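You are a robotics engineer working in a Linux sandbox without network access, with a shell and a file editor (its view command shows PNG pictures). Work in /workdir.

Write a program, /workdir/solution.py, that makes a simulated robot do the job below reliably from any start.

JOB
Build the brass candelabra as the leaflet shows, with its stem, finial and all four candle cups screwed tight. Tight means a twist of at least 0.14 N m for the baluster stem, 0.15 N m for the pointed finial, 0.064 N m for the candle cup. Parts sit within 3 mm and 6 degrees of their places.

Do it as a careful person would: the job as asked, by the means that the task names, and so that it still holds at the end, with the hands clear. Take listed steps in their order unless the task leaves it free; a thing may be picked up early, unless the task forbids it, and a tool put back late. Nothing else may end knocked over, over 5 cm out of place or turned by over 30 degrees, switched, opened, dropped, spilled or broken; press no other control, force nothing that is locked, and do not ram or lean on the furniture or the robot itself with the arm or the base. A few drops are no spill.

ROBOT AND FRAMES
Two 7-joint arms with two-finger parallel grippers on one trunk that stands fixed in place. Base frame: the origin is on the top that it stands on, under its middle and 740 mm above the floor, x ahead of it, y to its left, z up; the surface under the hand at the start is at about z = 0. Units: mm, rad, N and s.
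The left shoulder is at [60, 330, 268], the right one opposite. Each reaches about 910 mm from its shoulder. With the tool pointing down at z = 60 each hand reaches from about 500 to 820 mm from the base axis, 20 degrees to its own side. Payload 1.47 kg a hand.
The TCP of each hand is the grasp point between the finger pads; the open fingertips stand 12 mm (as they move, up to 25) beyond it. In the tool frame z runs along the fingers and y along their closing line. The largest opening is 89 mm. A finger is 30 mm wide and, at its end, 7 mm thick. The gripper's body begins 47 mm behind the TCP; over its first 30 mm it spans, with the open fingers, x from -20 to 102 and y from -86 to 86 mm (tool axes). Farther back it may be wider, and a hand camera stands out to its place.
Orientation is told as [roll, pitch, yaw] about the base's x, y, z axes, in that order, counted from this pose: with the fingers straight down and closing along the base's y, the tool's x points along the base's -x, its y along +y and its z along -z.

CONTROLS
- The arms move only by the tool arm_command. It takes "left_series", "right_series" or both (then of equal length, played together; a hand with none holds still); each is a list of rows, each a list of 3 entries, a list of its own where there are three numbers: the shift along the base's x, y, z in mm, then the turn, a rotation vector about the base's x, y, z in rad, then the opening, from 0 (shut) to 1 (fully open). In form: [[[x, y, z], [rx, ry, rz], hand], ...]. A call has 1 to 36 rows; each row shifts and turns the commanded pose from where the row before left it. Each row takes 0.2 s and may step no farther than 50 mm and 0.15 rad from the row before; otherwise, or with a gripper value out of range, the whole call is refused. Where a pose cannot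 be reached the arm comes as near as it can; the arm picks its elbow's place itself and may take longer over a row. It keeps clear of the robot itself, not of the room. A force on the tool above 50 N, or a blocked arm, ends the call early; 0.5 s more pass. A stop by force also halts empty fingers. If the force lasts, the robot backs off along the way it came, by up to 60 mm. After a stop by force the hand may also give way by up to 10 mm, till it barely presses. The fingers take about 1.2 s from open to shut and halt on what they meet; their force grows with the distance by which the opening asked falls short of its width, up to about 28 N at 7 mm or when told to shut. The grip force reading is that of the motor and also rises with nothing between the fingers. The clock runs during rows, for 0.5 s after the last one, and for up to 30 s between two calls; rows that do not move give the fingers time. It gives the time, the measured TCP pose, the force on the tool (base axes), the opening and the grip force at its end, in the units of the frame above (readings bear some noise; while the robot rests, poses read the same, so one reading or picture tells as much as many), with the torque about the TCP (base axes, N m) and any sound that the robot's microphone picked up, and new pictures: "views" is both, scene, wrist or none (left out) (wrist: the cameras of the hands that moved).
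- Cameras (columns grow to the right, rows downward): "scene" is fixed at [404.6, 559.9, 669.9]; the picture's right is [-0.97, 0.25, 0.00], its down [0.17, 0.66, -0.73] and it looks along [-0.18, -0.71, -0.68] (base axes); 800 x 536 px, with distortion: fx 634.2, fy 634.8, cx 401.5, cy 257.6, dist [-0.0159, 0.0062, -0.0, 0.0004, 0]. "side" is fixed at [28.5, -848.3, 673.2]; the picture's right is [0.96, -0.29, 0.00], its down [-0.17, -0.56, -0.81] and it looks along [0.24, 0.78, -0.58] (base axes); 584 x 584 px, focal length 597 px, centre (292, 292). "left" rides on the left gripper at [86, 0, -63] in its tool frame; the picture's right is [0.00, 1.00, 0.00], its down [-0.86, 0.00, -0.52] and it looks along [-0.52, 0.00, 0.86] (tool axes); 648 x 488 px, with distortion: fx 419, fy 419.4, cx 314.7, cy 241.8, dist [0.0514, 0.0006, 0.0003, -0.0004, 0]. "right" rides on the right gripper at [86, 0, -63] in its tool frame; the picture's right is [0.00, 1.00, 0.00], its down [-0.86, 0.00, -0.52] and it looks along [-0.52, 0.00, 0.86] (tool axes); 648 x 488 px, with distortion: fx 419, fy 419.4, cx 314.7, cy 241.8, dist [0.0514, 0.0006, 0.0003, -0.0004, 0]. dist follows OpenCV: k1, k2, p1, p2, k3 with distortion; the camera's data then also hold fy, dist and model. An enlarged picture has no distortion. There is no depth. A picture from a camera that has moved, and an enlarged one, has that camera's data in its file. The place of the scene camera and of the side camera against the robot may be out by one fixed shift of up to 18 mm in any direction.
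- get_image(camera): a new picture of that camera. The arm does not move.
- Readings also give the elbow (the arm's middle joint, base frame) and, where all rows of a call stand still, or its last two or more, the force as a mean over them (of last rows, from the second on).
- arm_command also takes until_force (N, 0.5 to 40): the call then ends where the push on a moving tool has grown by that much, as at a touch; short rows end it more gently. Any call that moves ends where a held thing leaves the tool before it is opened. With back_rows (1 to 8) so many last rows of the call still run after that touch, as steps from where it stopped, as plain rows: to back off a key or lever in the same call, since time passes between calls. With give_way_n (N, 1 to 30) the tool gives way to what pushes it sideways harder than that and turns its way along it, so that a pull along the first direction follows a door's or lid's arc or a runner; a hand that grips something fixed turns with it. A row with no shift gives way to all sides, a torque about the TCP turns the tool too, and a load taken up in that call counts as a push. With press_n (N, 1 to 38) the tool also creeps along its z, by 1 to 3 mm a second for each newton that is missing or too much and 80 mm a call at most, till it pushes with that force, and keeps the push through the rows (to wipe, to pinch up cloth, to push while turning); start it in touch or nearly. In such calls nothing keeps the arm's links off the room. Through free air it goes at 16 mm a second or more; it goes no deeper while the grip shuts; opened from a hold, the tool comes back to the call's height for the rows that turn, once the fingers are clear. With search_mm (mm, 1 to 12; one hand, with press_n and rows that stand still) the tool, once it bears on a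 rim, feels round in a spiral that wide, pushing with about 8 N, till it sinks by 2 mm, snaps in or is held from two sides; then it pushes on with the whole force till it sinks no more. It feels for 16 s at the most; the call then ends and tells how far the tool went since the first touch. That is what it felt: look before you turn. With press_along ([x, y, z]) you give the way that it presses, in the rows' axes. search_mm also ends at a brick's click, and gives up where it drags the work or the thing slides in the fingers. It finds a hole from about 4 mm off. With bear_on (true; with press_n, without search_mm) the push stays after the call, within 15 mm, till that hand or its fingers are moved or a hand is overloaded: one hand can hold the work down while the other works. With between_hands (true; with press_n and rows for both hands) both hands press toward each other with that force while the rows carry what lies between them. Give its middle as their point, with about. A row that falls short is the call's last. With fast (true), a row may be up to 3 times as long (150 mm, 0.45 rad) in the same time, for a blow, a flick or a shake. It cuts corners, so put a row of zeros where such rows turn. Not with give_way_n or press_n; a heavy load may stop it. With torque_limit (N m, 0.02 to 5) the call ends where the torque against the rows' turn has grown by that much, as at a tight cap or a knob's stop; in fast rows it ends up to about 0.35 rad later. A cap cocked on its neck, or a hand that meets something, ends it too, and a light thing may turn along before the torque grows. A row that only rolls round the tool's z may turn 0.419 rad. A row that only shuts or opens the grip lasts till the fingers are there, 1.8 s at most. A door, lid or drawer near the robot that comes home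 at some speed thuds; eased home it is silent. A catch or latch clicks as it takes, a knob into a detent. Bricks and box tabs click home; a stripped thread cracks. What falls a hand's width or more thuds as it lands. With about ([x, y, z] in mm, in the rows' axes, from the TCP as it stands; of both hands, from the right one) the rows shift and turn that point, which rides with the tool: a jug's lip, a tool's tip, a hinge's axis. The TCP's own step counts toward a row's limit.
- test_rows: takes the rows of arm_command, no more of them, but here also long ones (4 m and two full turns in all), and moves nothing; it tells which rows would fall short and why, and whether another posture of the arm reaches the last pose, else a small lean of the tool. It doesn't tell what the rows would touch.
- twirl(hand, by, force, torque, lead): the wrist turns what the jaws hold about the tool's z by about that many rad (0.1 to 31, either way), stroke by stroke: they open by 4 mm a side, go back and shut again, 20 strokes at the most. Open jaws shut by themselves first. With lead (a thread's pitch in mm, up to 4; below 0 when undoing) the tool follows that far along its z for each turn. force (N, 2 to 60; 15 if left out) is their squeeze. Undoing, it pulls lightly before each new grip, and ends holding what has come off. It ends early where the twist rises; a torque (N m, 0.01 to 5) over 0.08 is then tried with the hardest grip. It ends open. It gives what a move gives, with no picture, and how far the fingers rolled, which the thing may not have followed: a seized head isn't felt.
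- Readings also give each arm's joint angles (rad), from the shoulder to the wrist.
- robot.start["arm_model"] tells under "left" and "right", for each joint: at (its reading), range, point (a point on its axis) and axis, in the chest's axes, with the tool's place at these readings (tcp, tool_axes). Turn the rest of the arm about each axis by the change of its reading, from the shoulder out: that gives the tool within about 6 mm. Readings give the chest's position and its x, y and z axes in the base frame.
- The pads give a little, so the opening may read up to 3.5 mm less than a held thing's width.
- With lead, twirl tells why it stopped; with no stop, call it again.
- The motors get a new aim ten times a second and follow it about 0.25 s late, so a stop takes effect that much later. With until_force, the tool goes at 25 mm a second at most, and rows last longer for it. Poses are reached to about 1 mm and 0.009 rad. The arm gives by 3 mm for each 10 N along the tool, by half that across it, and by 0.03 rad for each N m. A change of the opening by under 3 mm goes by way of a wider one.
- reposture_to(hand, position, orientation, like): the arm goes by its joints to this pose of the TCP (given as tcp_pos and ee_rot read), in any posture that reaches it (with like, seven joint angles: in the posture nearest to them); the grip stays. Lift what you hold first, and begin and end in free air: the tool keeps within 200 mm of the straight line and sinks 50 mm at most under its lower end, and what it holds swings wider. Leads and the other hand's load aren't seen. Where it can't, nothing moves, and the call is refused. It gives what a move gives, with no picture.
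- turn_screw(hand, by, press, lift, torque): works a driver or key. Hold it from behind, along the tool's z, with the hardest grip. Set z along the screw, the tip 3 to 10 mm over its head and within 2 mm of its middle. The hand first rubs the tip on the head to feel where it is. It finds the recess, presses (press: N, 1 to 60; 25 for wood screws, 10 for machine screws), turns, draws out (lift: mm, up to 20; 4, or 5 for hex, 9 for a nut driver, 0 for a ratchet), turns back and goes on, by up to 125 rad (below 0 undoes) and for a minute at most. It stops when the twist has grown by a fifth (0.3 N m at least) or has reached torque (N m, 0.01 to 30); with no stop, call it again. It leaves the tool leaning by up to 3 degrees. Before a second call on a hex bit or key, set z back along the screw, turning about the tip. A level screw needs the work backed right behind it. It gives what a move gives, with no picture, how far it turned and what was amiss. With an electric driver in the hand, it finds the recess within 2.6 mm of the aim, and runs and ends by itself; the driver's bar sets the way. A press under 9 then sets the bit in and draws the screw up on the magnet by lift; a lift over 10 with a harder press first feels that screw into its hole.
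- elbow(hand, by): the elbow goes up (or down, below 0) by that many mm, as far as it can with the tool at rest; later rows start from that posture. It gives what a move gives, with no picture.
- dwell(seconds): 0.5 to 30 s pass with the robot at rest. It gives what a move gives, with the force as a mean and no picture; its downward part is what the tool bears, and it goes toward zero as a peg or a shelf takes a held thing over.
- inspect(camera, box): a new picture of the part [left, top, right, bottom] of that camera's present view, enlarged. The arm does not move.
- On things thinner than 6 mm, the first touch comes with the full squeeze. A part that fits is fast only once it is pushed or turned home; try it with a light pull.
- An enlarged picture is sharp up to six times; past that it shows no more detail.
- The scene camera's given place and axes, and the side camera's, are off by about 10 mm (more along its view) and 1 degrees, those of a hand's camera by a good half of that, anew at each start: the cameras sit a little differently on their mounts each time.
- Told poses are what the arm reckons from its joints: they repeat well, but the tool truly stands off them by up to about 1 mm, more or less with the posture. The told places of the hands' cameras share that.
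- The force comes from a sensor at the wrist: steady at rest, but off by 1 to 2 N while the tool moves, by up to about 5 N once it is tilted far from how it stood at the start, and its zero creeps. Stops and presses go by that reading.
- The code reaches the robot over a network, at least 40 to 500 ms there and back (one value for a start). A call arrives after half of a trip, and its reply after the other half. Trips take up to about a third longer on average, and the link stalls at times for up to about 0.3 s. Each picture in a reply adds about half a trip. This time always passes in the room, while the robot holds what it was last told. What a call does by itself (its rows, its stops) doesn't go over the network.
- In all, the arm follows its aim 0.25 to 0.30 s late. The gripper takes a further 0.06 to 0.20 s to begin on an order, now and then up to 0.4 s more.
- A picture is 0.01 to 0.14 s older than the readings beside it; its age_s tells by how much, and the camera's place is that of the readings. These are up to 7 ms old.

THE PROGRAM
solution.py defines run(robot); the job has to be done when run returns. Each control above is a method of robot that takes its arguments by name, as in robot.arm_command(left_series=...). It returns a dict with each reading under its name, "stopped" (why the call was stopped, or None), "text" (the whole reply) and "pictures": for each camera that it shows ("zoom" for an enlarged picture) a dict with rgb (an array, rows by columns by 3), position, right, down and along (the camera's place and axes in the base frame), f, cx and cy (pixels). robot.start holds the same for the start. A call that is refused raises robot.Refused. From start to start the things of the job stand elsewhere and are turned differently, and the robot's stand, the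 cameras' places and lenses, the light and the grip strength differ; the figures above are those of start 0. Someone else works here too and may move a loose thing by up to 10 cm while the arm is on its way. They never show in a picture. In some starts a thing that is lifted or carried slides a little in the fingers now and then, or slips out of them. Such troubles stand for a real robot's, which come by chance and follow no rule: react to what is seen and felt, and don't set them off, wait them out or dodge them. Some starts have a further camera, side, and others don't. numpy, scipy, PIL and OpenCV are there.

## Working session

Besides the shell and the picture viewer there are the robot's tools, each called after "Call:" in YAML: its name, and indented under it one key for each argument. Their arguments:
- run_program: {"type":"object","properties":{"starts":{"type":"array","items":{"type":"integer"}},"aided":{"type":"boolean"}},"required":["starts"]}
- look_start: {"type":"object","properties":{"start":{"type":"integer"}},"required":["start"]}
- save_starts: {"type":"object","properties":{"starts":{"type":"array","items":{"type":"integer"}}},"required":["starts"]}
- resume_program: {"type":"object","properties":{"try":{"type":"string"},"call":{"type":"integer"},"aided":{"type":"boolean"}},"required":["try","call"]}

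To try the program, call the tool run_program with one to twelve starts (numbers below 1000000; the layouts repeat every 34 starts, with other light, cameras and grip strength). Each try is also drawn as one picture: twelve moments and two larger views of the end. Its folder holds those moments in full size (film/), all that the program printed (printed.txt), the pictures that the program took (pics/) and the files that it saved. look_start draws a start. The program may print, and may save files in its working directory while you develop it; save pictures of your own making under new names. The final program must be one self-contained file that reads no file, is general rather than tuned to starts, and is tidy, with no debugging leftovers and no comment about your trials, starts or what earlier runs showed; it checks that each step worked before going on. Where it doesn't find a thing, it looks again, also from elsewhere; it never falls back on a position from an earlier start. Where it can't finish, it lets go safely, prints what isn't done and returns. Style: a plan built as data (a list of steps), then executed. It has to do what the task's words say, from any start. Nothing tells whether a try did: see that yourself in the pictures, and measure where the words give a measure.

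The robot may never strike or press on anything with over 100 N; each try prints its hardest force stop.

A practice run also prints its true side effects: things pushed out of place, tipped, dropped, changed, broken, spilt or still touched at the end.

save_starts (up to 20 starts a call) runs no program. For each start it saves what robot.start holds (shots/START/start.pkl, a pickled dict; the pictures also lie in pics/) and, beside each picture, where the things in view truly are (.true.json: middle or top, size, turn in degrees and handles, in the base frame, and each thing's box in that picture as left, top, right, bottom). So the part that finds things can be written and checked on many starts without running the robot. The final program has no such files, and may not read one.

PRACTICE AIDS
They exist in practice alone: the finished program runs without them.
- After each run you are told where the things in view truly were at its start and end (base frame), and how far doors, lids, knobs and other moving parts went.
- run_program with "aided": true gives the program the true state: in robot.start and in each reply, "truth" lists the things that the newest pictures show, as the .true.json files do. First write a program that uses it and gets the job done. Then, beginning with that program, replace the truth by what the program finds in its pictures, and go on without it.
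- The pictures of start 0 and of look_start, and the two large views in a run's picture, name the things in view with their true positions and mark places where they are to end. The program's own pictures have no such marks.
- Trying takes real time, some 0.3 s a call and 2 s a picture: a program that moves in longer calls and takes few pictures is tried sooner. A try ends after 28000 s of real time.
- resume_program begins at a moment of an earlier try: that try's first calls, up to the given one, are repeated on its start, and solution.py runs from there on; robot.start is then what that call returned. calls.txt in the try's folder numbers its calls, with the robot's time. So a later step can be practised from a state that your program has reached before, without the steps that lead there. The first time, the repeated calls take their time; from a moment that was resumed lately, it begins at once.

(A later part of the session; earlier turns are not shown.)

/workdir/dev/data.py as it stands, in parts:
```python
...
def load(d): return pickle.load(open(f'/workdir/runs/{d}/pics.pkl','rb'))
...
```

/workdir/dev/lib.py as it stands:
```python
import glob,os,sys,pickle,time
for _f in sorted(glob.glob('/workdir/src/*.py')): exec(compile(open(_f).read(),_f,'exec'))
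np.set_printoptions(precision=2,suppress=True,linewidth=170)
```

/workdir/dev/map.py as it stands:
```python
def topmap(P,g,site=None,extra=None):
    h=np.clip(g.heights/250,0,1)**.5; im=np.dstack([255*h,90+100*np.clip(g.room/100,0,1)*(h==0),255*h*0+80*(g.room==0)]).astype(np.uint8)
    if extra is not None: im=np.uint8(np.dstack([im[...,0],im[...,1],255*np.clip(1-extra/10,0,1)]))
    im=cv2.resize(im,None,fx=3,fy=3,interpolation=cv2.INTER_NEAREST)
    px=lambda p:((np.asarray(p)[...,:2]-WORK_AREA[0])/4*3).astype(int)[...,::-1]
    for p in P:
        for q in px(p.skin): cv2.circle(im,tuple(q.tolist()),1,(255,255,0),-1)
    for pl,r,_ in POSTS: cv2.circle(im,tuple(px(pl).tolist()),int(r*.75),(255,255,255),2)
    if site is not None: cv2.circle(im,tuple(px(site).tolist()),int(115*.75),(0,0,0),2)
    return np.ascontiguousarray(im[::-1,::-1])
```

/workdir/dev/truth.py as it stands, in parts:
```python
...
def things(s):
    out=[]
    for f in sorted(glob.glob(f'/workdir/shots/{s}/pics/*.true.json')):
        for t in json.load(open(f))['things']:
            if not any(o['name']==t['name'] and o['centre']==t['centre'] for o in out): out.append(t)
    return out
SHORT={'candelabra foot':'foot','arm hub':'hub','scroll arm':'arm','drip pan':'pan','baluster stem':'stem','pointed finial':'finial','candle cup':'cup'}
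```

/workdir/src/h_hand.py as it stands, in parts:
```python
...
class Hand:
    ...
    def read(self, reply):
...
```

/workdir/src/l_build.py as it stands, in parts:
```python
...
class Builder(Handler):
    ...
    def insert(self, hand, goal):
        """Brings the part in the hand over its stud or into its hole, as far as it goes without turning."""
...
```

```bash
cd /workdir && cat dev/truth.py dev/data.py dev/st.py; ls runs | tail -20; for d in runs/011_* runs/012_*; do echo == $d; grep -h -E "PICK arm|SETBACK|refused" $d/log.txt | cut -c1-190; done
```

```text
import json,glob,numpy as np
def things(s):
    out=[]
    for f in sorted(glob.glob(f'/workdir/shots/{s}/pics/*.true.json')):
        for t in json.load(open(f))['things']:
            if not any(o['name']==t['name'] and o['centre']==t['centre'] for o in out): out.append(t)
    return out
SHORT={'candelabra foot':'foot','arm hub':'hub','scroll arm':'arm','drip pan':'pan','baluster stem':'stem','pointed finial':'finial','candle cup':'cup'}
exec(open('/workdir/dev/lib.py').read())
sys.path.insert(0,'/workdir/dev')
from truth import SHORT
def load(d): return pickle.load(open(f'/workdir/runs/{d}/pics.pkl','rb'))
def mont(ims,out,cols=4,w=400):
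    h=int(w*ims[0].shape[0]/ims[0].shape[1]); ims=[cv2.resize(i if i.ndim==3 else np.dstack([i]*3),(w,h),interpolation=cv2.INTER_AREA) for i in ims]
    while len(ims)%cols: ims.append(ims[0]*0)
    cv2.imwrite('/workdir/view/'+out,np.vstack([np.hstack(ims[i:i+cols]) for i in range(0,len(ims),cols)])[:,:,::-1])
def views(D):
    lens={h:Lens() for h in('left','right')}; V=[]
    for p in D['pics']:
        if p['cam'] not in lens: continue
        v=View(p,lens[p['cam']],np.array(p['state'][p['cam']+'_tcp_pos'])); v.tag=p['tag']; v.cam=p['cam']; v.truth=p['truth']; V.append(v)
    return lens,V
RUNS=[f'009_start{s}' for s in(0,1,4,7,10,17,25,33)]
def true_frame(t):
    k=SHORT[t['name']]; c=np.array(t['centre']); R=turn(Z*np.radians(t['yaw']))
    if k=='arm': return k,pose(c-R@[38,0,28],R)
    return k,pose([*c[:2],t['foot_top_z'][0]],R)
def draw(v,items,scale=1,color=(255,0,0)):
    im=cv2.resize(v.rgb,None,fx=scale,fy=scale,interpolation=cv2.INTER_CUBIC)
    for k,F in items:
        p,a,o=visible_edges(SHAPES[k] if isinstance(k,str) else k,F,v)
        if not len(p): continue
        for uv,oo in zip((v.project(p)+.5)*scale-.5,o): cv2.circle(im,tuple((uv*8).round().astype(int).tolist()),8,color if oo else (0,128,255),-1,cv2.LINE_AA,3)
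    return im
def prep(d):
    D=load(d); lens,V=views(D); f=f'/workdir/runs/{d}/cal.pkl'
    C=pickle.load(open(f,'rb')) if os.path.exists(f) else {}
    for h in lens:
        W=[v for v in V if v.cam==h and v.tag=='survey']; learn_table_tint(lens[h],W)
        if h not in C: C[h]=calibrate(lens[h],W)
        lens[h].remount(C[h]); lens[h].beside_fingers=np.float32(finger_distance(W)>4)
    pickle.dump(C,open(f,'wb'))
    from truth import things
    T=things(int(d.split('start')[1])%34)
    G=[]
    for v in V:
        if v.tag=='survey': continue
        if not G or G[-1][0].tag!=v.tag or len(G[-1])==4: G.append([])
        G[-1].append(v)
    G=[(min([t for t in T if t['name']==g[0].tag],key=lambda t:length((t['centre']-g[0].tool[:3,3])[:2])),g) for g in G]
    return lens,V,T,G,C
exec(open('/workdir/dev/data.py').read())
exec(open('/workdir/dev/map.py').read().split("if __name__")[0])
def stock(run,n=0,views=False):
    d=pickle.load(open(f'/workdir/runs/{run}/stock{n}.pkl','rb'))
    P=[Part(k,f,s,m) for k,f,s,m in d['parts']]; g=Ground.__new__(Ground); g.__dict__.update(d['ground'])
    if not views: return P,g
    L={}
    for s in d['lens']: L[s]=Lens(); L[s].__dict__.update(d['lens'][s])
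    vs=[]
    for v in d['views']:
        w=View.__new__(View); w.__dict__.update(v); w.rgb=cv2.imdecode(v['rgb'],1); w.lens=L[v['lens']]; vs.append(w)
    return P,g,vs
008_start47
009_start0
009_start1
009_start10
009_start17
009_start25
009_start33
009_start4
009_start7
010_start10
011_start0
011_start6
012_start103
012_start106
012_start110
012_start112
012_start119
012_start123
013_start0
013_start1
== runs/011_start0
[182s c116 r267] SETBACK stand_foot () the fingers did not shut on the foot
[452s c291 r661] PICK arm [102.  24.  41.] tilt 21 pinch 4 cost 5.0 fetch r[110.  48.  86.] lean 11 c0.1 bring r[438. 308.  62.] lean 21 c2.3
[700s c453 r1071] PICK arm [ 308. -131.   29.] tilt 1 pinch 0 cost 1.2 fetch l[ 294. -130.   44.] lean 1 c0.0 bring l[293. -28. 183.] lean 0 c1.1
[741s c488 r1136] PICK arm [177. 127.  29.] tilt 0 pinch 0 cost 1.2 fetch r[173. 140.  44.] lean 0 c0.0 bring r[233.  34. 183.] lean 0 c1.1
[792s c524 r1211] PICK arm [322. 180.  35.] tilt 10 pinch 0 cost 2.3 fetch r[311. 193.  47.] lean 10 c0.1 bring r[291. -29. 183.] lean 0 c1.1
[837s c559 r1283] PICK arm [460. 340.  29.] tilt 0 pinch 0 cost 1.2 fetch l[467. 352.  44.] lean 0 c0.0 bring l[230. -27. 183.] lean 0 c1.1
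[849s c568 r1299] SETBACK mount ('arm', 4) the arm is no longer where it was
[950s c644 r1461] PICK arm [436. 356.   8.] tilt 81 pinch 7 cost 2.6 fetch l[478. 380.  28.] lean 0 c0.0 bring l[360.  44. 308.] lean 81 c1.0
[1001s c660 r1515] refused it found no way there; nothing moved
[1012s c667 r1536] PICK arm [370.   0. 335.] tilt 0 pinch 0 cost 2.8 fetch r[364.   7. 350.] lean 15 c0.3 bring r[228. -30. 182.] lean 15 c0.9
[1157s c782 r1767] refused it found no way there; nothing moved
[1161s c785 r1771] refused it found no way there; nothing moved
[1161s c786 r1772] refused it found no way there; nothing moved
[1163s c789 r1775] refused it found no way there; nothing moved
[1163s c790 r1776] refused it found no way there; nothing moved
[1166s c793 r1778] refused it found no way there; nothing moved
[1166s c794 r1780] refused it found no way there; nothing moved
[1168s c797 r1783] refused it found no way there; nothing moved
[1168s c798 r1785] refused it found no way there; nothing moved
[1171s c801 r1787] refused it found no way there; nothing moved
[1171s c802 r1790] refused it found no way there; nothing moved
[1174s c805 r1792] refused it found no way there; nothing moved
[1231s c843 r1882] refused it found no way there; nothing moved
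[1237s c846 r1891] refused it found no way there; nothing moved
[1237s c847 r1898] refused it found no way there; nothing moved
[1242s c850 r1901] refused it found no way there; nothing moved
[1248s c853 r1919] refused it found no way there; nothing moved
[1255s c856 r1925] refused it found no way there; nothing moved
[1255s c857 r1931] refused it found no way there; nothing moved
[1259s c860 r1933] refused it found no way there; nothing moved
[1290s c883 r1999] SETBACK mount ('pan', 4) the hand has no room at the seat of the pan
[1310s c901 r2042] SETBACK mount ('pan', 4) the pan lies too near to something for that grasp
[1319s c910 r2056] SETBACK mount ('pan', 4) the pan lies too near to something for that grasp
[1328s c919 r2072] SETBACK mount ('pan', 4) the pan lies too near to something for that grasp
[1744s c1195 r2902] SETBACK mount ('cup', 4) the part is no longer between the fingers
[1758s c1206 r2924] SETBACK mount ('cup', 4) the cup is no longer where it was
[1893s c1291 r3158] SETBACK mount ('cup', 4) the cup is no longer where it was
[2025s c1376 r3401] SETBACK mount ('cup', 4) the cup is no longer where it was
[2156s c1461 r3625] SETBACK mount ('cup', 4) the cup is no longer where it was
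[2291s c1546 r3867] SETBACK mount ('cup', 4) the cup is no longer where it was
== runs/011_start6
[115s c80 r188] PICK arm [465. -58.  29.] tilt 1 pinch 0 cost 1.3 fetch r[457. -47.  44.] lean 1 c0.0 bring r[ 587. -492.   44.] lean 0 c1.2
[335s c201 r482] SETBACK mount ('stem', 1) the left hand did not get there (out of reach)
[543s c330 r802] SETBACK mount ('finial', 1) the left hand did not get there (out of reach)
[544s c331 r804] PICK arm [435. 178.  35.] tilt 9 pinch 0 cost 2.6 fetch r[441. 168.  47.] lean 6 c0.1 bring r[336. -31. 182.] lean 15 c0.6
[596s c368 r896] PICK arm [321. 234.  29.] tilt 1 pinch 0 cost 1.3 fetch r[329. 246.  44.] lean 1 c0.0 bring r[308. -87. 183.] lean 0 c1.1
[664s c417 r1027] PICK arm [164. 211.  29.] tilt 1 pinch 0 cost 1.5 fetch r[164. 221.  43.] lean 15 c0.1 bring r[304. -87. 182.] lean 15 c0.9
[667s c419 r1031] PICK arm [164. 211.  29.] tilt 1 pinch 0 cost 2.4 fetch r[164. 221.  43.] lean 15 c0.7 bring r[397. -67. 182.] lean 15 c0.9
[718s c455 r1113] PICK arm [ 579. -481.   29.] tilt 0 pinch 0 cost 1.1 fetch r[ 586. -493.   44.] lean 0 c0.0 bring r[308. -87. 183.] lean 0 c1.1
[730s c464 r1128] SETBACK mount ('arm', 4) the right hand did not get there (out of reach)
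[732s c465 r1131] PICK arm [ 582. -483.   29.] tilt 0 pinch 0 cost 1.2 fetch r[ 589. -495.   44.] lean 0 c0.0 bring r[308. -87. 183.] lean 0 c1.1
[751s c477 r1154] SETBACK mount ('arm', 4) the fingers did not shut on the arm
[863s c553 r1342] PICK arm [ 582. -482.   29.] tilt 1 pinch 0 cost 1.2 fetch r[ 589. -495.   44.] lean 1 c0.0 bring r[308. -85. 183.] lean 0 c1.1
[910s c566 r1389] SETBACK mount ('arm', 4) the fingers did not shut on the arm
[1020s c642 r1555] PICK arm [ 581. -482.   29.] tilt 1 pinch 0 cost 1.2 fetch r[ 589. -494.   44.] lean 1 c0.0 bring r[308. -86. 183.] lean 0 c1.1
[1065s c655 r1604] SETBACK mount ('arm', 4) the fingers did not shut on the arm
[1176s c731 r1768] PICK arm [ 582. -482.   29.] tilt 1 pinch 0 cost 1.2 fetch r[ 589. -495.   44.] lean 1 c0.0 bring r[308. -85. 183.] lean 0 c1.1
[1218s c744 r1811] SETBACK mount ('arm', 4) the fingers did not shut on the arm
[1330s c820 r2020] PICK arm [ 582. -482.   29.] tilt 1 pinch 0 cost 1.2 fetch r[ 589. -495.   44.] lean 1 c0.0 bring r[308. -85. 183.] lean 0 c1.1
[1380s c833 r2077] SETBACK mount ('arm', 4) the fingers did not shut on the arm
== runs/012_start103
[556s c300 r853] PICK arm [457.  69.  29.] tilt 1 pinch 0 cost 1.2 fetch l[470.  75.  44.] lean 1 c0.0 bring l[363. -51. 183.] lean 0 c1.1
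[621s c336 r955] PICK arm [ 77. 125.   8.] tilt 83 pinch 5 cost 5.4 fetch r[ 72. 160.  30.] lean 15 c0.5 bring r[409.   9. 348.] lean 98 c1.4
[650s c352 r992] SETBACK mount ('arm', 2) there is no way to bring the arm there
[783s c437 r1206] PICK arm [400. 201.   8.] tilt 81 pinch 7 cost 7.3 fetch r[351. 202.  28.] lean 0 c0.0 bring r[399. 151.  28.] lean 0 c5.3
[852s c461 r1278] SETBACK mount ('arm', 2) a part may have moved as it was set down
[965s c536 r1452] PICK arm [400. 200.   8.] tilt 81 pinch 5 cost 4.6 fetch l[440. 187.  31.] lean 15 c0.0 bring l[368.  44. 354.] lean 81 c1.1
[1002s c544 r1484] SETBACK mount ('arm', 2) the arm lies too near to something for that grasp
[1004s c545 r1490] PICK arm [400. 200.   8.] tilt 82 pinch 7 cost 7.2 fetch r[351. 202.  28.] lean 0 c0.0 bring r[377. 243.  28.] lean 0 c5.3
[1051s c569 r1554] SETBACK mount ('arm', 2) a part may have moved as it was set down
[1170s c644 r1751] PICK arm [400. 200.   9.] tilt 80 pinch 5 cost 4.8 fetch r[373. 232.  31.] lean 15 c0.1 bring r[414.   2. 354.] lean 80 c1.1
[1208s c653 r1796] SETBACK mount ('arm', 2) the arm lies too near to something for that grasp
[1211s c654 r1803] PICK arm [401. 200.   8.] tilt 82 pinch 5 cost 4.9 fetch r[380. 228.  30.] lean 15 c0.1 bring r[409.   9. 348.] lean 97 c1.4
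[1243s c673 r1847] PICK arm [370.  -0. 335.] tilt 0 pinch 0 cost 2.0 fetch l[360. -10. 350.] lean 0 c0.1 bring l[278. -41. 183.] lean 0 c1.1
[1310s c714 r1953] PICK arm [503. 206.  29.] tilt 1 pinch 0 cost 1.2 fetch l[506. 192.  44.] lean 1 c0.0 bring l[328.  -7. 183.] lean 0 c1.1
[1370s c750 r2036] PICK arm [306. 289.  29.] tilt 0 pinch 0 cost 1.6 fetch r[319. 295.  44.] lean 0 c0.0 bring r[278. -40. 183.] lean 0 c1.1
[1614s c897 r2406] refused it found no way there; nothing moved
[1618s c900 r2411] refused it found no way there; nothing moved
[1622s c903 r2418] refused it found no way there; nothing moved
[1628s c906 r2422] refused it found no way there; nothing moved
[1632s c909 r2429] refused it found no way there; nothing moved
[1636s c912 r2432] refused it found no way there; nothing moved
[1636s c913 r2434] refused it found no way there; nothing moved
[1639s c916 r2437] refused it found no way there; nothing moved
[1642s c919 r2441] refused it found no way there; nothing moved
[1646s c922 r2444] refused it found no way there; nothing moved
[1650s c925 r2452] refused it found no way there; nothing moved
[1656s c928 r2458] refused it found no way there; nothing moved
[1656s c929 r2460] refused it found no way there; nothing moved
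[1660s c932 r2462] refused it found no way there; nothing moved
== runs/012_start106
[279s c158 r443] SETBACK mount ('stem', 1) row 1 steps farther than a row can; nothing moved
[513s c296 r775] SETBACK mount ('finial', 1) row 1 steps farther than a row can; nothing moved
[556s c331 r831] PICK arm [390. 158.  29.] tilt 1 pinch 0 cost 1.2 fetch r[376. 159.  44.] lean 1 c0.0 bring r[370.  64. 183.] lean 0 c1.1
[616s c368 r925] PICK arm [490.  73.  29.] tilt 1 pinch 0 cost 1.4 fetch r[492.  59.  44.] lean 1 c0.0 bring r[310.  54. 183.] lean 0 c1.1
[669s c403 r1011] PICK arm [174. 215.  13.] tilt 73 pinch 7 cost 6.9 fetch r[142. 179.  27.] lean 2 c0.0 bring r[414. 305.  27.] lean 2 c5.4
[674s c405 r1021] PICK arm [174. 215.  13.] tilt 73 pinch 7 cost 6.9 fetch r[142. 179.  27.] lean 2 c0.0 bring r[414. 305.  27.] lean 2 c5.4
[682s c407 r1033] PICK arm [174. 215.  13.] tilt 73 pinch 5 cost 27.5 fetch r[197. 247.  39.] lean 15 c1.9 bring r[427. 341.  56.] lean 58 c3.9
[702s c418 r1058] SETBACK mount ('arm', 3) the hand met something on its way to the arm
[810s c494 r1246] PICK arm [174. 215.  13.] tilt 73 pinch 5 cost 29.7 fetch r[197. 247.  39.] lean 15 c1.9 bring r[476. 284.  39.] lean 15 c5.4
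[846s c497 r1286] PICK arm [174. 215.  13.] tilt 73 pinch 5 cost 33.4 fetch l[191. 242.  39.] lean 14 c6.8 bring l[433. 337.  39.] lean 14 c5.4
[874s c509 r1317] SETBACK mount ('arm', 3) the hand met something on its way to the arm
[982s c585 r1492] PICK arm [174. 215.  13.] tilt 73 pinch 5 cost 31.5 fetch l[197. 252.  38.] lean 20 c3.5 bring l[499. 340.  38.] lean 20 c5.5
[1020s c588 r1537] PICK arm [174. 215.  13.] tilt 73 pinch 5 cost 36.4 fetch l[191. 242.  39.] lean 14 c7.3 bring l[433. 337.  39.] lean 14 c5.4
[1020s c589 r1543] refused it found no way there; nothing moved
[1050s c602 r1575] SETBACK mount ('arm', 3) the hand met something on its way to the arm
[1109s c643 r1662] refused it found no way there; nothing moved
[1165s c681 r1777] PICK arm [174. 215.  13.] tilt 73 pinch 3 cost 35.3 fetch r[163. 210.  30.] lean 0 c6.1 bring r[ 187. -130.   30.] lean 0 c15.0
[1200s c683 r1817] PICK arm [174. 215.  13.] tilt 73 pinch 5 cost 35.8 fetch r[186. 243.  38.] lean 21 c7.3 bring r[472. 347.  38.] lean 21 c5.9
[1200s c684 r1823] refused it found no way there; nothing moved
[1210s c687 r1829] refused it found no way there; nothing moved
[1210s c687 r1833] PICK arm [174. 215.  13.] tilt 73 pinch 5 cost 44.6 fetch r[202. 243.  36.] lean 32 c9.6 bring r[446. 350.  61.] lean 43 c3.9
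[1229s c696 r1855] SETBACK mount ('arm', 3) the hand met something on its way to the arm
[1339s c772 r2040] SETBACK mount ('arm', 3) there is no way to take the arm there
[1339s c772 r2044] SETBACK mount ('arm', 3) there is no way to take the arm there
[1339s c772 r2049] SETBACK mount ('arm', 3) there is no way to take the arm there
[1339s c772 r2053] SETBACK mount ('arm', 3) there is no way to take the arm there
== runs/012_start110
[508s c291 r769] SETBACK mount ('finial', 1) row 1 steps farther than a row can; nothing moved
[559s c331 r835] PICK arm [200. 141.  29.] tilt 1 pinch 0 cost 1.2 fetch r[212. 149.  44.] lean 1 c0.0 bring r[363. 216. 182.] lean 0 c1.1
< truncated lines 205-279 >
...thing moved
[1313s c778 r1938] refused it found no way there; nothing moved
[1313s c779 r1938] refused it found no way there; nothing moved
[1313s c780 r1939] refused it found no way there; nothing moved
[1313s c781 r1940] refused it found no way there; nothing moved
[1313s c782 r1940] refused it found no way there; nothing moved
[1313s c783 r1941] refused it found no way there; nothing moved
[1313s c784 r1942] refused it found no way there; nothing moved
[1313s c785 r1943] refused it found no way there; nothing moved
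[1313s c786 r1944] refused it found no way there; nothing moved
[1313s c787 r1945] refused it found no way there; nothing moved
[1313s c788 r1946] refused it found no way there; nothing moved
[1313s c789 r1947] refused it found no way there; nothing moved
[1313s c790 r1949] refused it found no way there; nothing moved
[1313s c791 r1949] refused it found no way there; nothing moved
[1313s c792 r1950] refused it found no way there; nothing moved
[1313s c793 r1951] refused it found no way there; nothing moved
[1313s c793 r1951] SETBACK mount ('arm', 3) there is no way to bring the arm there
[1313s c794 r1952] refused it found no way there; nothing moved
[1313s c795 r1953] refused it found no way there; nothing moved
[1313s c796 r1954] refused it found no way there; nothing moved
[1313s c797 r1955] refused it found no way there; nothing moved
[1313s c798 r1956] refused it found no way there; nothing moved
[1313s c799 r1957] refused it found no way there; nothing moved
[1313s c800 r1957] refused it found no way there; nothing moved
[1313s c801 r1958] refused it found no way there; nothing moved
[1313s c802 r1960] refused it found no way there; nothing moved
[1313s c803 r1961] refused it found no way there; nothing moved
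[1313s c804 r1961] refused it found no way there; nothing moved
[1313s c805 r1962] refused it found no way there; nothing moved
[1313s c806 r1964] refused it found no way there; nothing moved
[1313s c807 r1965] refused it found no way there; nothing moved
[1313s c808 r1966] refused it found no way there; nothing moved
[1313s c809 r1966] refused it found no way there; nothing moved
[1313s c810 r1967] refused it found no way there; nothing moved
[1313s c811 r1968] refused it found no way there; nothing moved
[1313s c812 r1970] refused it found no way there; nothing moved
[1313s c813 r1970] refused it found no way there; nothing moved
[1313s c813 r1970] SETBACK mount ('arm', 3) there is no way to bring the arm there
[1313s c814 r1972] refused it found no way there; nothing moved
[1313s c815 r1973] refused it found no way there; nothing moved
[1313s c816 r1975] refused it found no way there; nothing moved
[1313s c817 r1976] refused it found no way there; nothing moved
[1313s c818 r1977] refused it found no way there; nothing moved
[1313s c819 r1978] refused it found no way there; nothing moved
[1313s c820 r1979] refused it found no way there; nothing moved
[1313s c821 r1980] refused it found no way there; nothing moved
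[1313s c822 r1981] refused it found no way there; nothing moved
[1313s c823 r1981] refused it found no way there; nothing moved
[1313s c824 r1982] refused it found no way there; nothing moved
[1313s c825 r1983] refused it found no way there; nothing moved
[1313s c826 r1985] refused it found no way there; nothing moved
[1313s c827 r1986] refused it found no way there; nothing moved
[1313s c828 r1986] refused it found no way there; nothing moved
[1313s c829 r1987] refused it found no way there; nothing moved
[1313s c830 r1988] refused it found no way there; nothing moved
[1313s c831 r1989] refused it found no way there; nothing moved
[1313s c832 r1990] refused it found no way there; nothing moved
[1313s c833 r1991] refused it found no way there; nothing moved
[1313s c833 r1991] SETBACK mount ('arm', 3) there is no way to bring the arm there
[1313s c834 r1992] refused it found no way there; nothing moved
[1313s c835 r1993] refused it found no way there; nothing moved
[1313s c836 r1993] refused it found no way there; nothing moved
[1313s c837 r1994] refused it found no way there; nothing moved
[1313s c838 r1996] refused it found no way there; nothing moved
[1313s c839 r1996] refused it found no way there; nothing moved
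[1313s c840 r1997] refused it found no way there; nothing moved
[1313s c841 r1998] refused it found no way there; nothing moved
[1313s c842 r2000] refused it found no way there; nothing moved
[1313s c843 r2001] refused it found no way there; nothing moved
[1313s c844 r2002] refused it found no way there; nothing moved
[1313s c845 r2004] refused it found no way there; nothing moved
[1313s c846 r2005] refused it found no way there; nothing moved
[1313s c847 r2006] refused it found no way there; nothing moved
[1313s c848 r2007] refused it found no way there; nothing moved
[1313s c849 r2008] refused it found no way there; nothing moved
[1313s c850 r2009] refused it found no way there; nothing moved
[1313s c851 r2010] refused it found no way there; nothing moved
[1313s c852 r2011] refused it found no way there; nothing moved
[1313s c853 r2012] refused it found no way there; nothing moved
[1313s c853 r2012] SETBACK mount ('arm', 3) there is no way to bring the arm there
[1313s c854 r2014] refused it found no way there; nothing moved
[1313s c855 r2014] refused it found no way there; nothing moved
[1313s c856 r2015] refused it found no way there; nothing moved
[1313s c857 r2017] refused it found no way there; nothing moved
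[1353s c866 r2038] PICK arm [280. 240.  29.] tilt 0 pinch 0 cost 2.7 fetch l[275. 248.  43.] lean 15 c0.9 bring l[382. 409. 182.] lean 15 c1.0
[1364s c874 r2053] SETBACK mount ('arm', 3) the arm is no longer where it was
[1475s c950 r2252] PICK arm [260. 228.   8.] tilt 81 pinch 7 cost 6.9 fetch r[265. 276.  28.] lean 0 c0.0 bring r[335. 141.  28.] lean 0 c5.4
[1541s c974 r2324] SETBACK mount ('arm', 3) a part may have moved as it was set down
== runs/012_start119
[302s c181 r485] PICK arm [348. -75.  18.] tilt 57 pinch 7 cost 7.3 fetch l[ 313. -105.   26.] lean 1 c0.0 bring l[457. 376.  26.] lean 1 c5.8
[315s c190 r500] SETBACK mount ('hub', 1) the arm lies too near to something for that grasp
[317s c191 r502] PICK arm [347. -75.  17.] tilt 59 pinch 7 cost 7.3 fetch l[ 312. -105.   26.] lean 0 c0.0 bring l[457. 376.  26.] lean 0 c5.8
[335s c204 r524] SETBACK mount ('hub', 1) the fingers did not shut on the arm
[438s c280 r676] PICK arm [348. -74.  17.] tilt 59 pinch 7 cost 7.3 fetch l[ 312. -104.   26.] lean 1 c0.0 bring l[457. 376.  26.] lean 1 c5.8
[473s c289 r706] SETBACK mount ('hub', 1) the arm lies too near to something for that grasp
[475s c290 r708] PICK arm [347. -74.  17.] tilt 60 pinch 7 cost 7.3 fetch l[ 312. -103.   26.] lean 0 c0.0 bring l[457. 376.  26.] lean 0 c5.8
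[494s c303 r729] SETBACK mount ('hub', 1) the fingers did not shut on the arm
[597s c379 r898] PICK arm [346. -73.  10.] tilt 77 pinch 7 cost 9.4 fetch r[ 308. -103.   28.] lean 1 c0.2 bring r[ 465. -177.   28.] lean 1 c7.6
[662s c402 r966] SETBACK mount ('hub', 1) a part may have moved as it was set down
[1000s c601 r1440] PICK arm [223.  17.  29.] tilt 1 pinch 0 cost 1.5 fetch r[222.  31.  44.] lean 1 c0.0 bring r[318.  84. 183.] lean 0 c1.1
[1060s c637 r1529] PICK arm [141.  21.  29.] tilt 1 pinch 0 cost 1.6 fetch l[127.  20.  44.] lean 1 c0.4 bring l[393.  41. 184.] lean 0 c1.1
[1115s c673 r1619] PICK arm [ 419. -161.    8.] tilt 82 pinch 5 cost 6.5 fetch l[ 420. -196.   31.] lean 15 c0.1 bring l[409.  -9. 348.] lean 97 c1.4
[1147s c692 r1666] PICK arm [370.  -1. 335.] tilt 0 pinch 0 cost 1.8 fetch r[360.   9. 350.] lean 0 c0.0 bring r[334.  27. 183.] lean 0 c1.1
[1201s c730 r1761] PICK arm [351. 323.  29.] tilt 1 pinch 0 cost 1.3 fetch r[361. 322.  43.] lean 15 c0.1 bring r[397.  38. 183.] lean 15 c0.7
[1301s c791 r1947] SETBACK mount ('arm', 4) the hand has no room at the seat of the arm
[1319s c803 r1972] PICK arm [ 420. -159.   29.] tilt 0 pinch 0 cost 1.1 fetch r[ 432. -153.   44.] lean 0 c0.0 bring r[393.  40. 184.] lean 0 c1.1
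[1544s c955 r2335] refused it found no way there; nothing moved
[1548s c958 r2340] refused it found no way there; nothing moved
[1551s c961 r2345] refused it found no way there; nothing moved
[1554s c964 r2348] refused it found no way there; nothing moved
[1824s c1128 r2847] refused it found no way there; nothing moved
[1830s c1131 r2854] refused it found no way there; nothing moved
[1857s c1146 r2891] refused it found no way there; nothing moved
[1857s c1147 r2892] refused it found no way there; nothing moved
[1857s c1148 r2893] refused it found no way there; nothing moved
[1857s c1149 r2893] refused it found no way there; nothing moved
[1857s c1150 r2894] refused it found no way there; nothing moved
[1857s c1151 r2895] refused it found no way there; nothing moved
[1857s c1152 r2895] refused it found no way there; nothing moved
[1857s c1153 r2896] refused it found no way there; nothing moved
[1857s c1154 r2897] refused it found no way there; nothing moved
[1857s c1155 r2898] refused it found no way there; nothing moved
[1857s c1156 r2898] refused it found no way there; nothing moved
[1857s c1157 r2899] refused it found no way there; nothing moved
[1857s c1158 r2899] refused it found no way there; nothing moved
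[1857s c1159 r2900] refused it found no way there; nothing moved
[1857s c1160 r2901] refused it found no way there; nothing moved
[1857s c1161 r2901] refused it found no way there; nothing moved
[1857s c1162 r2902] refused it found no way there; nothing moved
[1857s c1163 r2903] refused it found no way there; nothing moved
[1857s c1164 r2904] refused it found no way there; nothing moved
[1857s c1165 r2904] refused it found no way there; nothing moved
[1857s c1165 r2904] SETBACK mount ('cup', 3) there is no way to bring the cup there
[1857s c1166 r2905] refused it found no way there; nothing moved
[1857s c1167 r2906] refused it found no way there; nothing moved
[1857s c1168 r2907] refused it found no way there; nothing moved
[1857s c1169 r2908] refused it found no way there; nothing moved
[1857s c1170 r2908] refused it found no way there; nothing moved
[1857s c1171 r2909] refused it found no way there; nothing moved
[1857s c1172 r2910] refused it found no way there; nothing moved
[1857s c1173 r2910] refused it found no way there; nothing moved
[1857s c1174 r2912] refused it found no way there; nothing moved
[1857s c1175 r2912] refused it found no way there; nothing moved
[1857s c1176 r2913] refused it found no way there; nothing moved
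[1857s c1177 r2914] refused it found no way there; nothing moved
[1857s c1178 r2914] refused it found no way there; nothing moved
[1857s c1179 r2915] refused it found no way there; nothing moved
[1857s c1180 r2916] refused it found no way there; nothing moved
[1857s c1181 r2916] refused it found no way there; nothing moved
[1857s c1182 r2917] refused it found no way there; nothing moved
[1857s c1183 r2918] refused it found no way there; nothing moved
[1857s c1184 r2919] refused it found no way there; nothing moved
[1857s c1185 r2919] refused it found no way there; nothing moved
[1857s c1185 r2919] SETBACK mount ('cup', 3) there is no way to bring the cup there
[1857s c1186 r2920] refused it found no way there; nothing moved
[1857s c1187 r2921] refused it found no way there; nothing moved
[1857s c1188 r2921] refused it found no way there; nothing moved
[1857s c1189 r2922] refused it found no way there; nothing moved
[1857s c1190 r2923] refused it found no way there; nothing moved
[1857s c1191 r2923] refused it found no way there; nothing moved
[1857s c1192 r2924] refused it found no way there; nothing moved
[1857s c1193 r2924] refused it found no way there; nothing moved
[1857s c1194 r2926] refused it found no way there; nothing moved
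[1857s c1195 r2926] refused it found no way there; nothing moved
[1857s c1196 r2927] refused it found no way there; nothing moved
[1857s c1197 r2928] refused it found no way there; nothing moved
[1857s c1198 r2929] refused it found no way there; nothing moved
[1857s c1199 r2930] refused it found no way there; nothing moved
[1857s c1200 r2930] refused it found no way there; nothing moved
[1857s c1201 r2931] refused it found no way there; nothing moved
[1857s c1202 r2932] refused it found no way there; nothing moved
[1857s c1203 r2933] refused it found no way there; nothing moved
[1857s c1204 r2933] refused it found no way there; nothing moved
[1857s c1205 r2934] refused it found no way there; nothing moved
[1857s c1205 r2934] SETBACK mount ('cup', 3) there is no way to bring the cup there
[1968s c1264 r3151] SETBACK mount ('cup', 3) row 1 steps farther than a row can; nothing moved
== runs/012_start123
[164s c95 r260] SETBACK stand_foot () the fingers did not shut on the foot
[641s c384 r932] PICK arm [307. 125.  29.] tilt 1 pinch 0 cost 1.2 fetch r[296. 117.  44.] lean 1 c0.0 bring r[309. -58. 183.] lean 0 c1.1
[698s c422 r1019] PICK arm [165.  65.  29.] tilt 1 pinch 0 cost 1.2 fetch r[170.  78.  44.] lean 1 c0.0 bring r[267.  16. 183.] lean 0 c1.1
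[746s c459 r1096] PICK arm [129. 206.  29.] tilt 0 pinch 0 cost 2.4 fetch r[124. 207.  42.] lean 30 c0.3 bring r[263.  24. 181.] lean 30 c0.9
[768s c475 r1125] refused it found no way there; nothing moved
[815s c506 r1204] SETBACK mount ('arm', 3) the arm does not sit in its place
[916s c582 r1375] PICK arm [195.  77.  10.] tilt 77 pinch 6 cost 8.8 fetch l[148.  67.  27.] lean 2 c2.1 bring l[546. 425.  27.] lean 2 c6.6
[955s c590 r1412] SETBACK mount ('arm', 3) the arm lies too near to something for that grasp
[957s c591 r1418] PICK arm [194.  78.   8.] tilt 82 pinch 7 cost 9.4 fetch l[147.  68.  28.] lean 0 c1.6 bring l[546. 425.  28.] lean 0 c6.5
[994s c613 r1467] SETBACK mount ('arm', 3) a part may have moved as it was set down
[1093s c688 r1648] PICK arm [473. 312.  12.] tilt 92 pinch 6 cost 9.0 fetch r[417. 312.  34.] lean 30 c0.3 bring r[356. -40. 293.] lean 122 c1.7
[1145s c703 r1706] SETBACK mount ('arm', 3) the fingers did not shut on the arm
[1248s c780 r1895] PICK arm [476. 317.  12.] tilt 92 pinch 6 cost 9.2 fetch r[420. 317.  34.] lean 30 c0.3 bring r[356. -40. 293.] lean 122 c1.7
[1299s c792 r1940] SETBACK mount ('arm', 3) the hand met something on its way to the arm
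[1400s c868 r2111] PICK arm [476. 317.  12.] tilt 92 pinch 6 cost 10.2 fetch l[420. 318.  33.] lean 30 c1.2 bring l[412.   8. 293.] lean 122 c1.9
[1448s c879 r2165] SETBACK mount ('arm', 3) the hand met something on its way to the arm
[1551s c955 r2337] PICK arm [476. 317.  12.] tilt 92 pinch 4 cost 10.0 fetch l[511. 303.  28.] lean 0 c0.0 bring l[434. 145.  28.] lean 0 c8.0
[1619s c979 r2402] SETBACK mount ('arm', 3) a part may have moved as it was set down
[1720s c1054 r2567] PICK arm [400. 160.   8.] tilt 80 pinch 5 cost 8.6 fetch l[437. 142.  32.] lean 15 c0.1 bring l[368.  44. 354.] lean 80 c1.1
[1761s c1063 r2603] SETBACK mount ('arm', 3) the arm lies too near to something for that grasp
```

```bash
cd /workdir && python3 - <<'E'
import re,pickle,numpy as np
s=pickle.load(open('shots/0/start.pkl','rb')); print(np.round(s['arm_model']['left']['range'],2).tolist())
for d in ['011_start0','012_start103','012_start106','012_start112','012_start119','012_start123']:
    L=open(f'runs/{d}/log.txt').read().split('\n'); last=None; prev=False; n=0
    for i,l in enumerate(L):
        if '   . ' in l: last=l; prev=False
        if 'refused' in l and not prev and n<2:
            prev=True; n+=1
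            nxt=next((m for m in L[i:] if '   . ' in m),'')
            f=lambda x: re.sub(r' F .* q ',' q ',x)[:130]
            print(d,f(last)); print('      ->',f(nxt))
E
python3 - <<'E'
import sys; sys.path.insert(0,'/workdir/dev')
from truth import *
T=things(4)
for t in T:
    if t['name'] in('scroll arm',) or t['name'] not in SHORT: print({k:v for k,v in t.items() if k not in('box',)})
E
```

```text
[[-3.05, 3.05], [-2.02, 2.06], [-3.05, 3.05], [-0.05, 3.16], [-3.05, 3.05], [-1.66, 3.11], [-3.05, 3.05]]
011_start0 [1001s c659 r1514]   . l [477.8, 378.8, 330.2] [-0.   -0.03 -0.4 ] q [-0.13 -0.22  0.01  1.98  0.02  1.35  2.61] left joints allow
      -> [1005s c661 r1520]   . l [457.6, 376.2, 450.2] [ 0.    0.   -3.02] q [-0.09 -0.18 -0.02  1.59 -0.    1.73  0.  ]
011_start0 [1157s c781 r1766]   . l [332.4, 61.4, 329.7] [ 0.   -0.25  2.35] q [ 0.73 -0.11  0.04  1.84  0.    1.66 -0.01] left joints allow 
      -> [1159s c783 r1769]   . l [345.6, 49.3, 450.7] [0.   0.   2.36] q [ 0.72 -0.18  0.05  1.59  0.01  1.73 -0.01]
012_start103 [1614s c896 r2404]   . l [301.6, -138.8, 329.7] [ 0.  0. -3.] q [ 1.    0.17  0.11  1.55 -0.02  1.43  1.25] left joints allow a tu
      -> [1617s c898 r2409]   . l [242.8, -25.3, 450.2] [0.   0.   2.04] q [ 1.07 -0.18  0.02  1.59  0.01  1.73 -0.01]
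012_start103 [1618s c899 r2411]   . l [166.9, -55.6, 450.1] [-0.    0.    1.84] q [ 1.3  -0.18  0.    1.59 -0.    1.73 -0.  ]
      -> [1622s c901 r2416]   . l [218.0, -236.8, 330.0] [-0.   -0.   -2.38] q [ 1.31  0.42 -0.02  1.2   0.01  1.53  2.06]
012_start106 [1020s c587 r1532]   . l [233.3, 277.3, 330.5] [-0.26  0.24 -0.22] q [-0.   -0.29  0.02  2.15 -2.94 -1.57 -0.21]
      -> [1029s c590 r1548]   . l [441.5, 213.9, 449.5] [-0.    0.    2.85] q [ 0.29 -0.19  0.01  1.6  -0.    1.73  0.  ]
012_start106 [1109s c642 r1662]   . l [362.6, 801.2, 419.8] [ 0.    0.   -2.14] q [-1.    0.42  0.    0.92 -0.    1.8  -0.  ]
      -> [1112s c644 r1665]   . r [276.8, -667.0, 450.4] [-0.   -0.    2.14] q [-0.96 -0.18 -0.03  1.59 -0.    1.74  0.01]
012_start112 [1313s c745 r1905]   . l [123.6, 559.9, 330.2] [0.17 0.22 2.85] q [-1.66 -0.14  0.15  1.98 -2.95 -1.53  1.28] left joints allow a 
      -> [1342s c858 r2021]   . l [277.1, 250.6, 330.4] [0.18 0.21 2.33] q [-0.01 -0.38  0.04  2.15 -2.85 -1.36  2.27] stops so far: 1
012_start119 [1544s c953 r2333]   . l [239.9, -250.9, 330.7] [ 0.  0. -0.] q [ 1.27  0.52  0.    1.04 -0.    1.58 -1.87]
      -> [1548s c956 r2339]   . l [178.0, -52.1, 449.5] [-0.    0.    1.87] q [ 1.32 -0.18 -0.04  1.59 -0.01  1.73  0.01]
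012_start119 [1548s c957 r2340]   . l [178.1, -52.4, 449.6] [-0.    0.    1.87] q [ 1.32 -0.18 -0.04  1.59 -0.01  1.73  0.01]
      -> [1551s c959 r2343]   . l [239.4, -251.1, 329.3] [ 0.   -0.    1.57] q [ 1.27  0.52  0.01  1.04 -0.    1.58 -0.3 ]
012_start123 [768s c474 r1124]   . r [187.8, 196.4, 330.1] [ 0.    0.49 -0.16] q [ 1.1   0.3   0.03  1.42  0.47  1.57 -1.89] right joints allow
      -> [771s c476 r1130]   . r [154.6, 58.3, 449.8] [ 0.   -0.   -1.81] q [ 1.31 -0.18  0.02  1.59  0.    1.73 -0.01]
{'name': 'scroll arm', 'centre': [173.0, 215.0, 12.0], 'size': [88.0, 20.0, 60.0], 'yaw': 86.0, 'tilt': 74, 'foot_top_z': [-7.0, 32.0]}
{'name': 'scroll arm', 'centre': [390.0, 158.0, 28.0], 'size': [88.0, 20.0, 60.0], 'yaw': -5.0, 'tilt': 1, 'foot_top_z': [-3.0, 58.0]}
{'name': 'scroll arm', 'centre': [237.0, 296.0, 34.0], 'size': [88.0, 20.0, 60.0], 'yaw': -50.0, 'tilt': 10, 'foot_top_z': [-3.0, 71.0]}
{'name': 'scroll arm', 'centre': [490.0, 72.0, 28.0], 'size': [88.0, 20.0, 60.0], 'yaw': 100.0, 'tilt': 1, 'foot_top_z': [-3.0, 58.0]}
```

```bash
cd /workdir && python3 - <<'E'
import re,glob
for d in sorted(glob.glob('runs/01[12]_*')):
    step='';out=[];lean=''
    for l in open(d+'/log.txt'):
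        if 'STEP' in l: step=l
        if "'arm'" not in step: continue
        if 'BRING' in l: lean=re.search(r'lean (\d+)',l).group(1)
        if 'SINK' in l: out.append('L'+lean+' '+re.sub(r'\s+',' ',l.split('SINK')[1].split('] [')[0]).strip())
        if 'SEAT' in l: print(d[5:],'|'.join(out)[:330],'=>',re.sub(r'\s+',' ',l.split('SEAT arm')[1]).strip()); out=[]
    if out: print(d[5:],'|'.join(out)[:330],'=> none')
E
```

```text
011_start0 L0 -0.1 [-0.7 -0.6 1.4 => [-0.18 -0.67 0.37] 1.6 0.27
011_start0 L0 -0.3 [-0.7 0. 1.2 => [-0.28 -0.21 -0.99] 1.1 0.33
011_start0 L0 0.9 [-0.1 0.1 1.4 => [-0.33 0.07 0.21] 1.4 0.3
011_start0 L15 10.6 [ 1. 4.1 -1.2|L15 2.1 [ 0.2 1.7 -0.7|L15 -0.0 [-0.6 -0.2 0.8 => [ 0.02 0.32 -0.24] 1.1 0.49
011_start6 L15 15.4 [-0.1 0.6 0.|L15 0.6 [-0.4 0.1 1.7 => [ 0.27 -0.58 0.18] 1.4 0.46
011_start6 L0 15.8 [-0.4 -0.7 1.1|L0 15.6 [-0.6 -0.7 1.|L0 16.0 [-0.8 -0.8 1.3|L0 15.8 [-0.9 -0.9 1.1|L0 16.6 [-0.5 -0.5 1.6|L0 16.1 [ 0. -0.1 1.1|L0 16.1 [ 0. -0.1 1.4|L0 14.4 [ 2.9 -0.6 -0.8|L0 -0.7 [ 0.5 -0.8 1.2 => [-0.55 -0.16 -0.85] 0.8 0.46
011_start6 L15 16.9 [ 0. -0.7 1.2|L15 1.2 [ 0.3 -0.3 1.3 => [-0.02 0.16 0.51] 1.6 0.29
012_start103 L0 0.9 [0.2 0.1 1.6 => [-0.73 -0.37 0.8 ] 1.7 0.33
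012_start103 L0 15.2 [-0.4 -0.1 0.5|L0 13.9 [-0.2 -0.1 0.3|L0 2.2 [ 0.1 -0.5 -0.2|L0 1.7 [-0.4 1.2 1.1 => [-0.18 -0.12 2.25] 1.1 0.39
012_start103 L0 15.9 [-0.3 0.3 0.3|L0 0.6 [0. 0.3 1.5 => [-0.01 -0.2 -0.76] 0.9 0.28
012_start103 L0 1.4 [-0.3 1. 1. => [ 0.14 -0.49 0.01] 1.2 0.31
012_start106 L0 14.1 [ 1.5 2.2 -1.2|L0 0.2 [0.2 0.6 1.5 => [-0.36 -0.08 0.77] 1.5 0.3
012_start106 L0 0.5 [-0.8 -0.4 1.7 => [ 0.13 -0.23 0.47] 1.5 0.33
012_start110 L0 15.9 [ 0. -1. 0.1|L0 1.7 [ 0.1 -1. 1.5 => [-0.06 -0.53 0.16] 1.7 0.31
012_start110 L38 10.5 [-0.1 1. 0.8|L38 8.5 [0. 0.8 0.2|L38 7.9 [-0.6 -0.2 1.4|L38 6.9 [-0.7 -0.5 1.9|L38 14.4 [0.4 0.1 0.1|L38 12.4 [0.4 0.5 1.|L38 11.5 [-0.1 0.2 1.4|L38 10.6 [-0.2 -0.4 2.1|L38 12.5 [0.2 0.1 2.3|L38 12.0 [ 0.3 -0.5 2.2|L38 11.6 [ 0.6 -0.3 2.4|L38 10.7 [0.7 0.7 2.4|L38 12.2 [0.4 0.2 1.|L38 12.0 [0.1 0. 1.|L38 11.2 [1.3 0.5 1 => [ 1.64 -1.79 18.58] 0.6 0.06
012_start110 L0 16.0 [-1.2 0.2 1.|L0 15.1 [-1.5 0.3 -0.3|L0 17.7 [ 0.2 -0.3 1.9|L0 17.6 [ 0.2 -0.6 1.7|L0 6.0 [ 0. -1.2 0.1|L0 0.7 [-0.2 0.2 1.4 => [-0.7 0.19 0.31] 1.6 0.31
012_start112 L0 0.9 [-0.4 -0.3 1.6 => [ 0.12 0.27 -0.11] 1.3 0.46
012_start112 L0 15.8 [-0.2 1.1 1.|L0 0.3 [0.1 1.1 1.1 => [-0.2 -0.68 0.19] 1.6 0.28
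012_start119 L0 0.2 [-0.2 -0.4 0.9 => [ 0.15 -0.42 -0.32] 1.6 0.32
012_start119 L0 0.4 [0.7 0. 1. => [-0.3 -0.12 0.21] 1.3 0.27
012_start119 L0 -0.1 [-0.1 -0.2 1.3 => [-0.27 0.09 -0.93] 1.2 0.45
012_start119 L15 15.3 [-0.6 -0.4 0.9|L15 15.0 [-0.3 -0.5 0.8|L15 16.5 [ 0.1 -0.4 1.4|L15 16.0 [ 0.2 -0.5 1.2|L15 15.9 [0.4 0.2 1.2|L15 15.2 [ 0.2 0.2 -0.3|L15 14.8 [ 0.5 -0.2 1.4|L15 14.2 [ 0.5 -0.2 0.6|L15 13.0 [ 0.3 -0.2 0.9|L15 6.1 [ 0.9 -1.1 1.8|L15 6.2 [-0.1 -0.3 1.3|L15 5.8 [ 0.5 -0.7 1.6|L15 5.9 [ 1.1 -0.2 1.5|L15 5.2 [ 0.4 -0.9 1.5|L => [-0.59 0.44 0.17] 1.6 0.42
012_start123 L0 15.8 [-0.2 0. 0.3|L0 15.0 [-0.5 0.2 -0.2|L0 0.5 [-1.4 -1.9 5.3 => [-0.42 0.45 -0.11] 1.4 0.31
012_start123 L0 14.8 [-0.2 -0.1 -0.1|L0 14.8 [-0.5 -0.3 -0.2|L0 0.1 [-0.2 -0.3 1.6 => [ 0.2 0.32 -0.31] 1.4 0.43
012_start123 L30 3.7 [-0.1 0.4 1.4|L30 3.6 [-0.2 0.1 1.6|L30 3.4 [0. 0.2 1.8|L30 3.2 [ 0.2 0.3 -0.3|L30 3.2 [ 0.2 -0.5 1.8|L30 3.1 [ 0.1 -0.4 2.3|L30 2.9 [ 0.1 -0.3 2.|L30 1.5 [ 0.3 -0.4 0.9 => [-3.19 1.21 -2.53] 1.2 0.05
```

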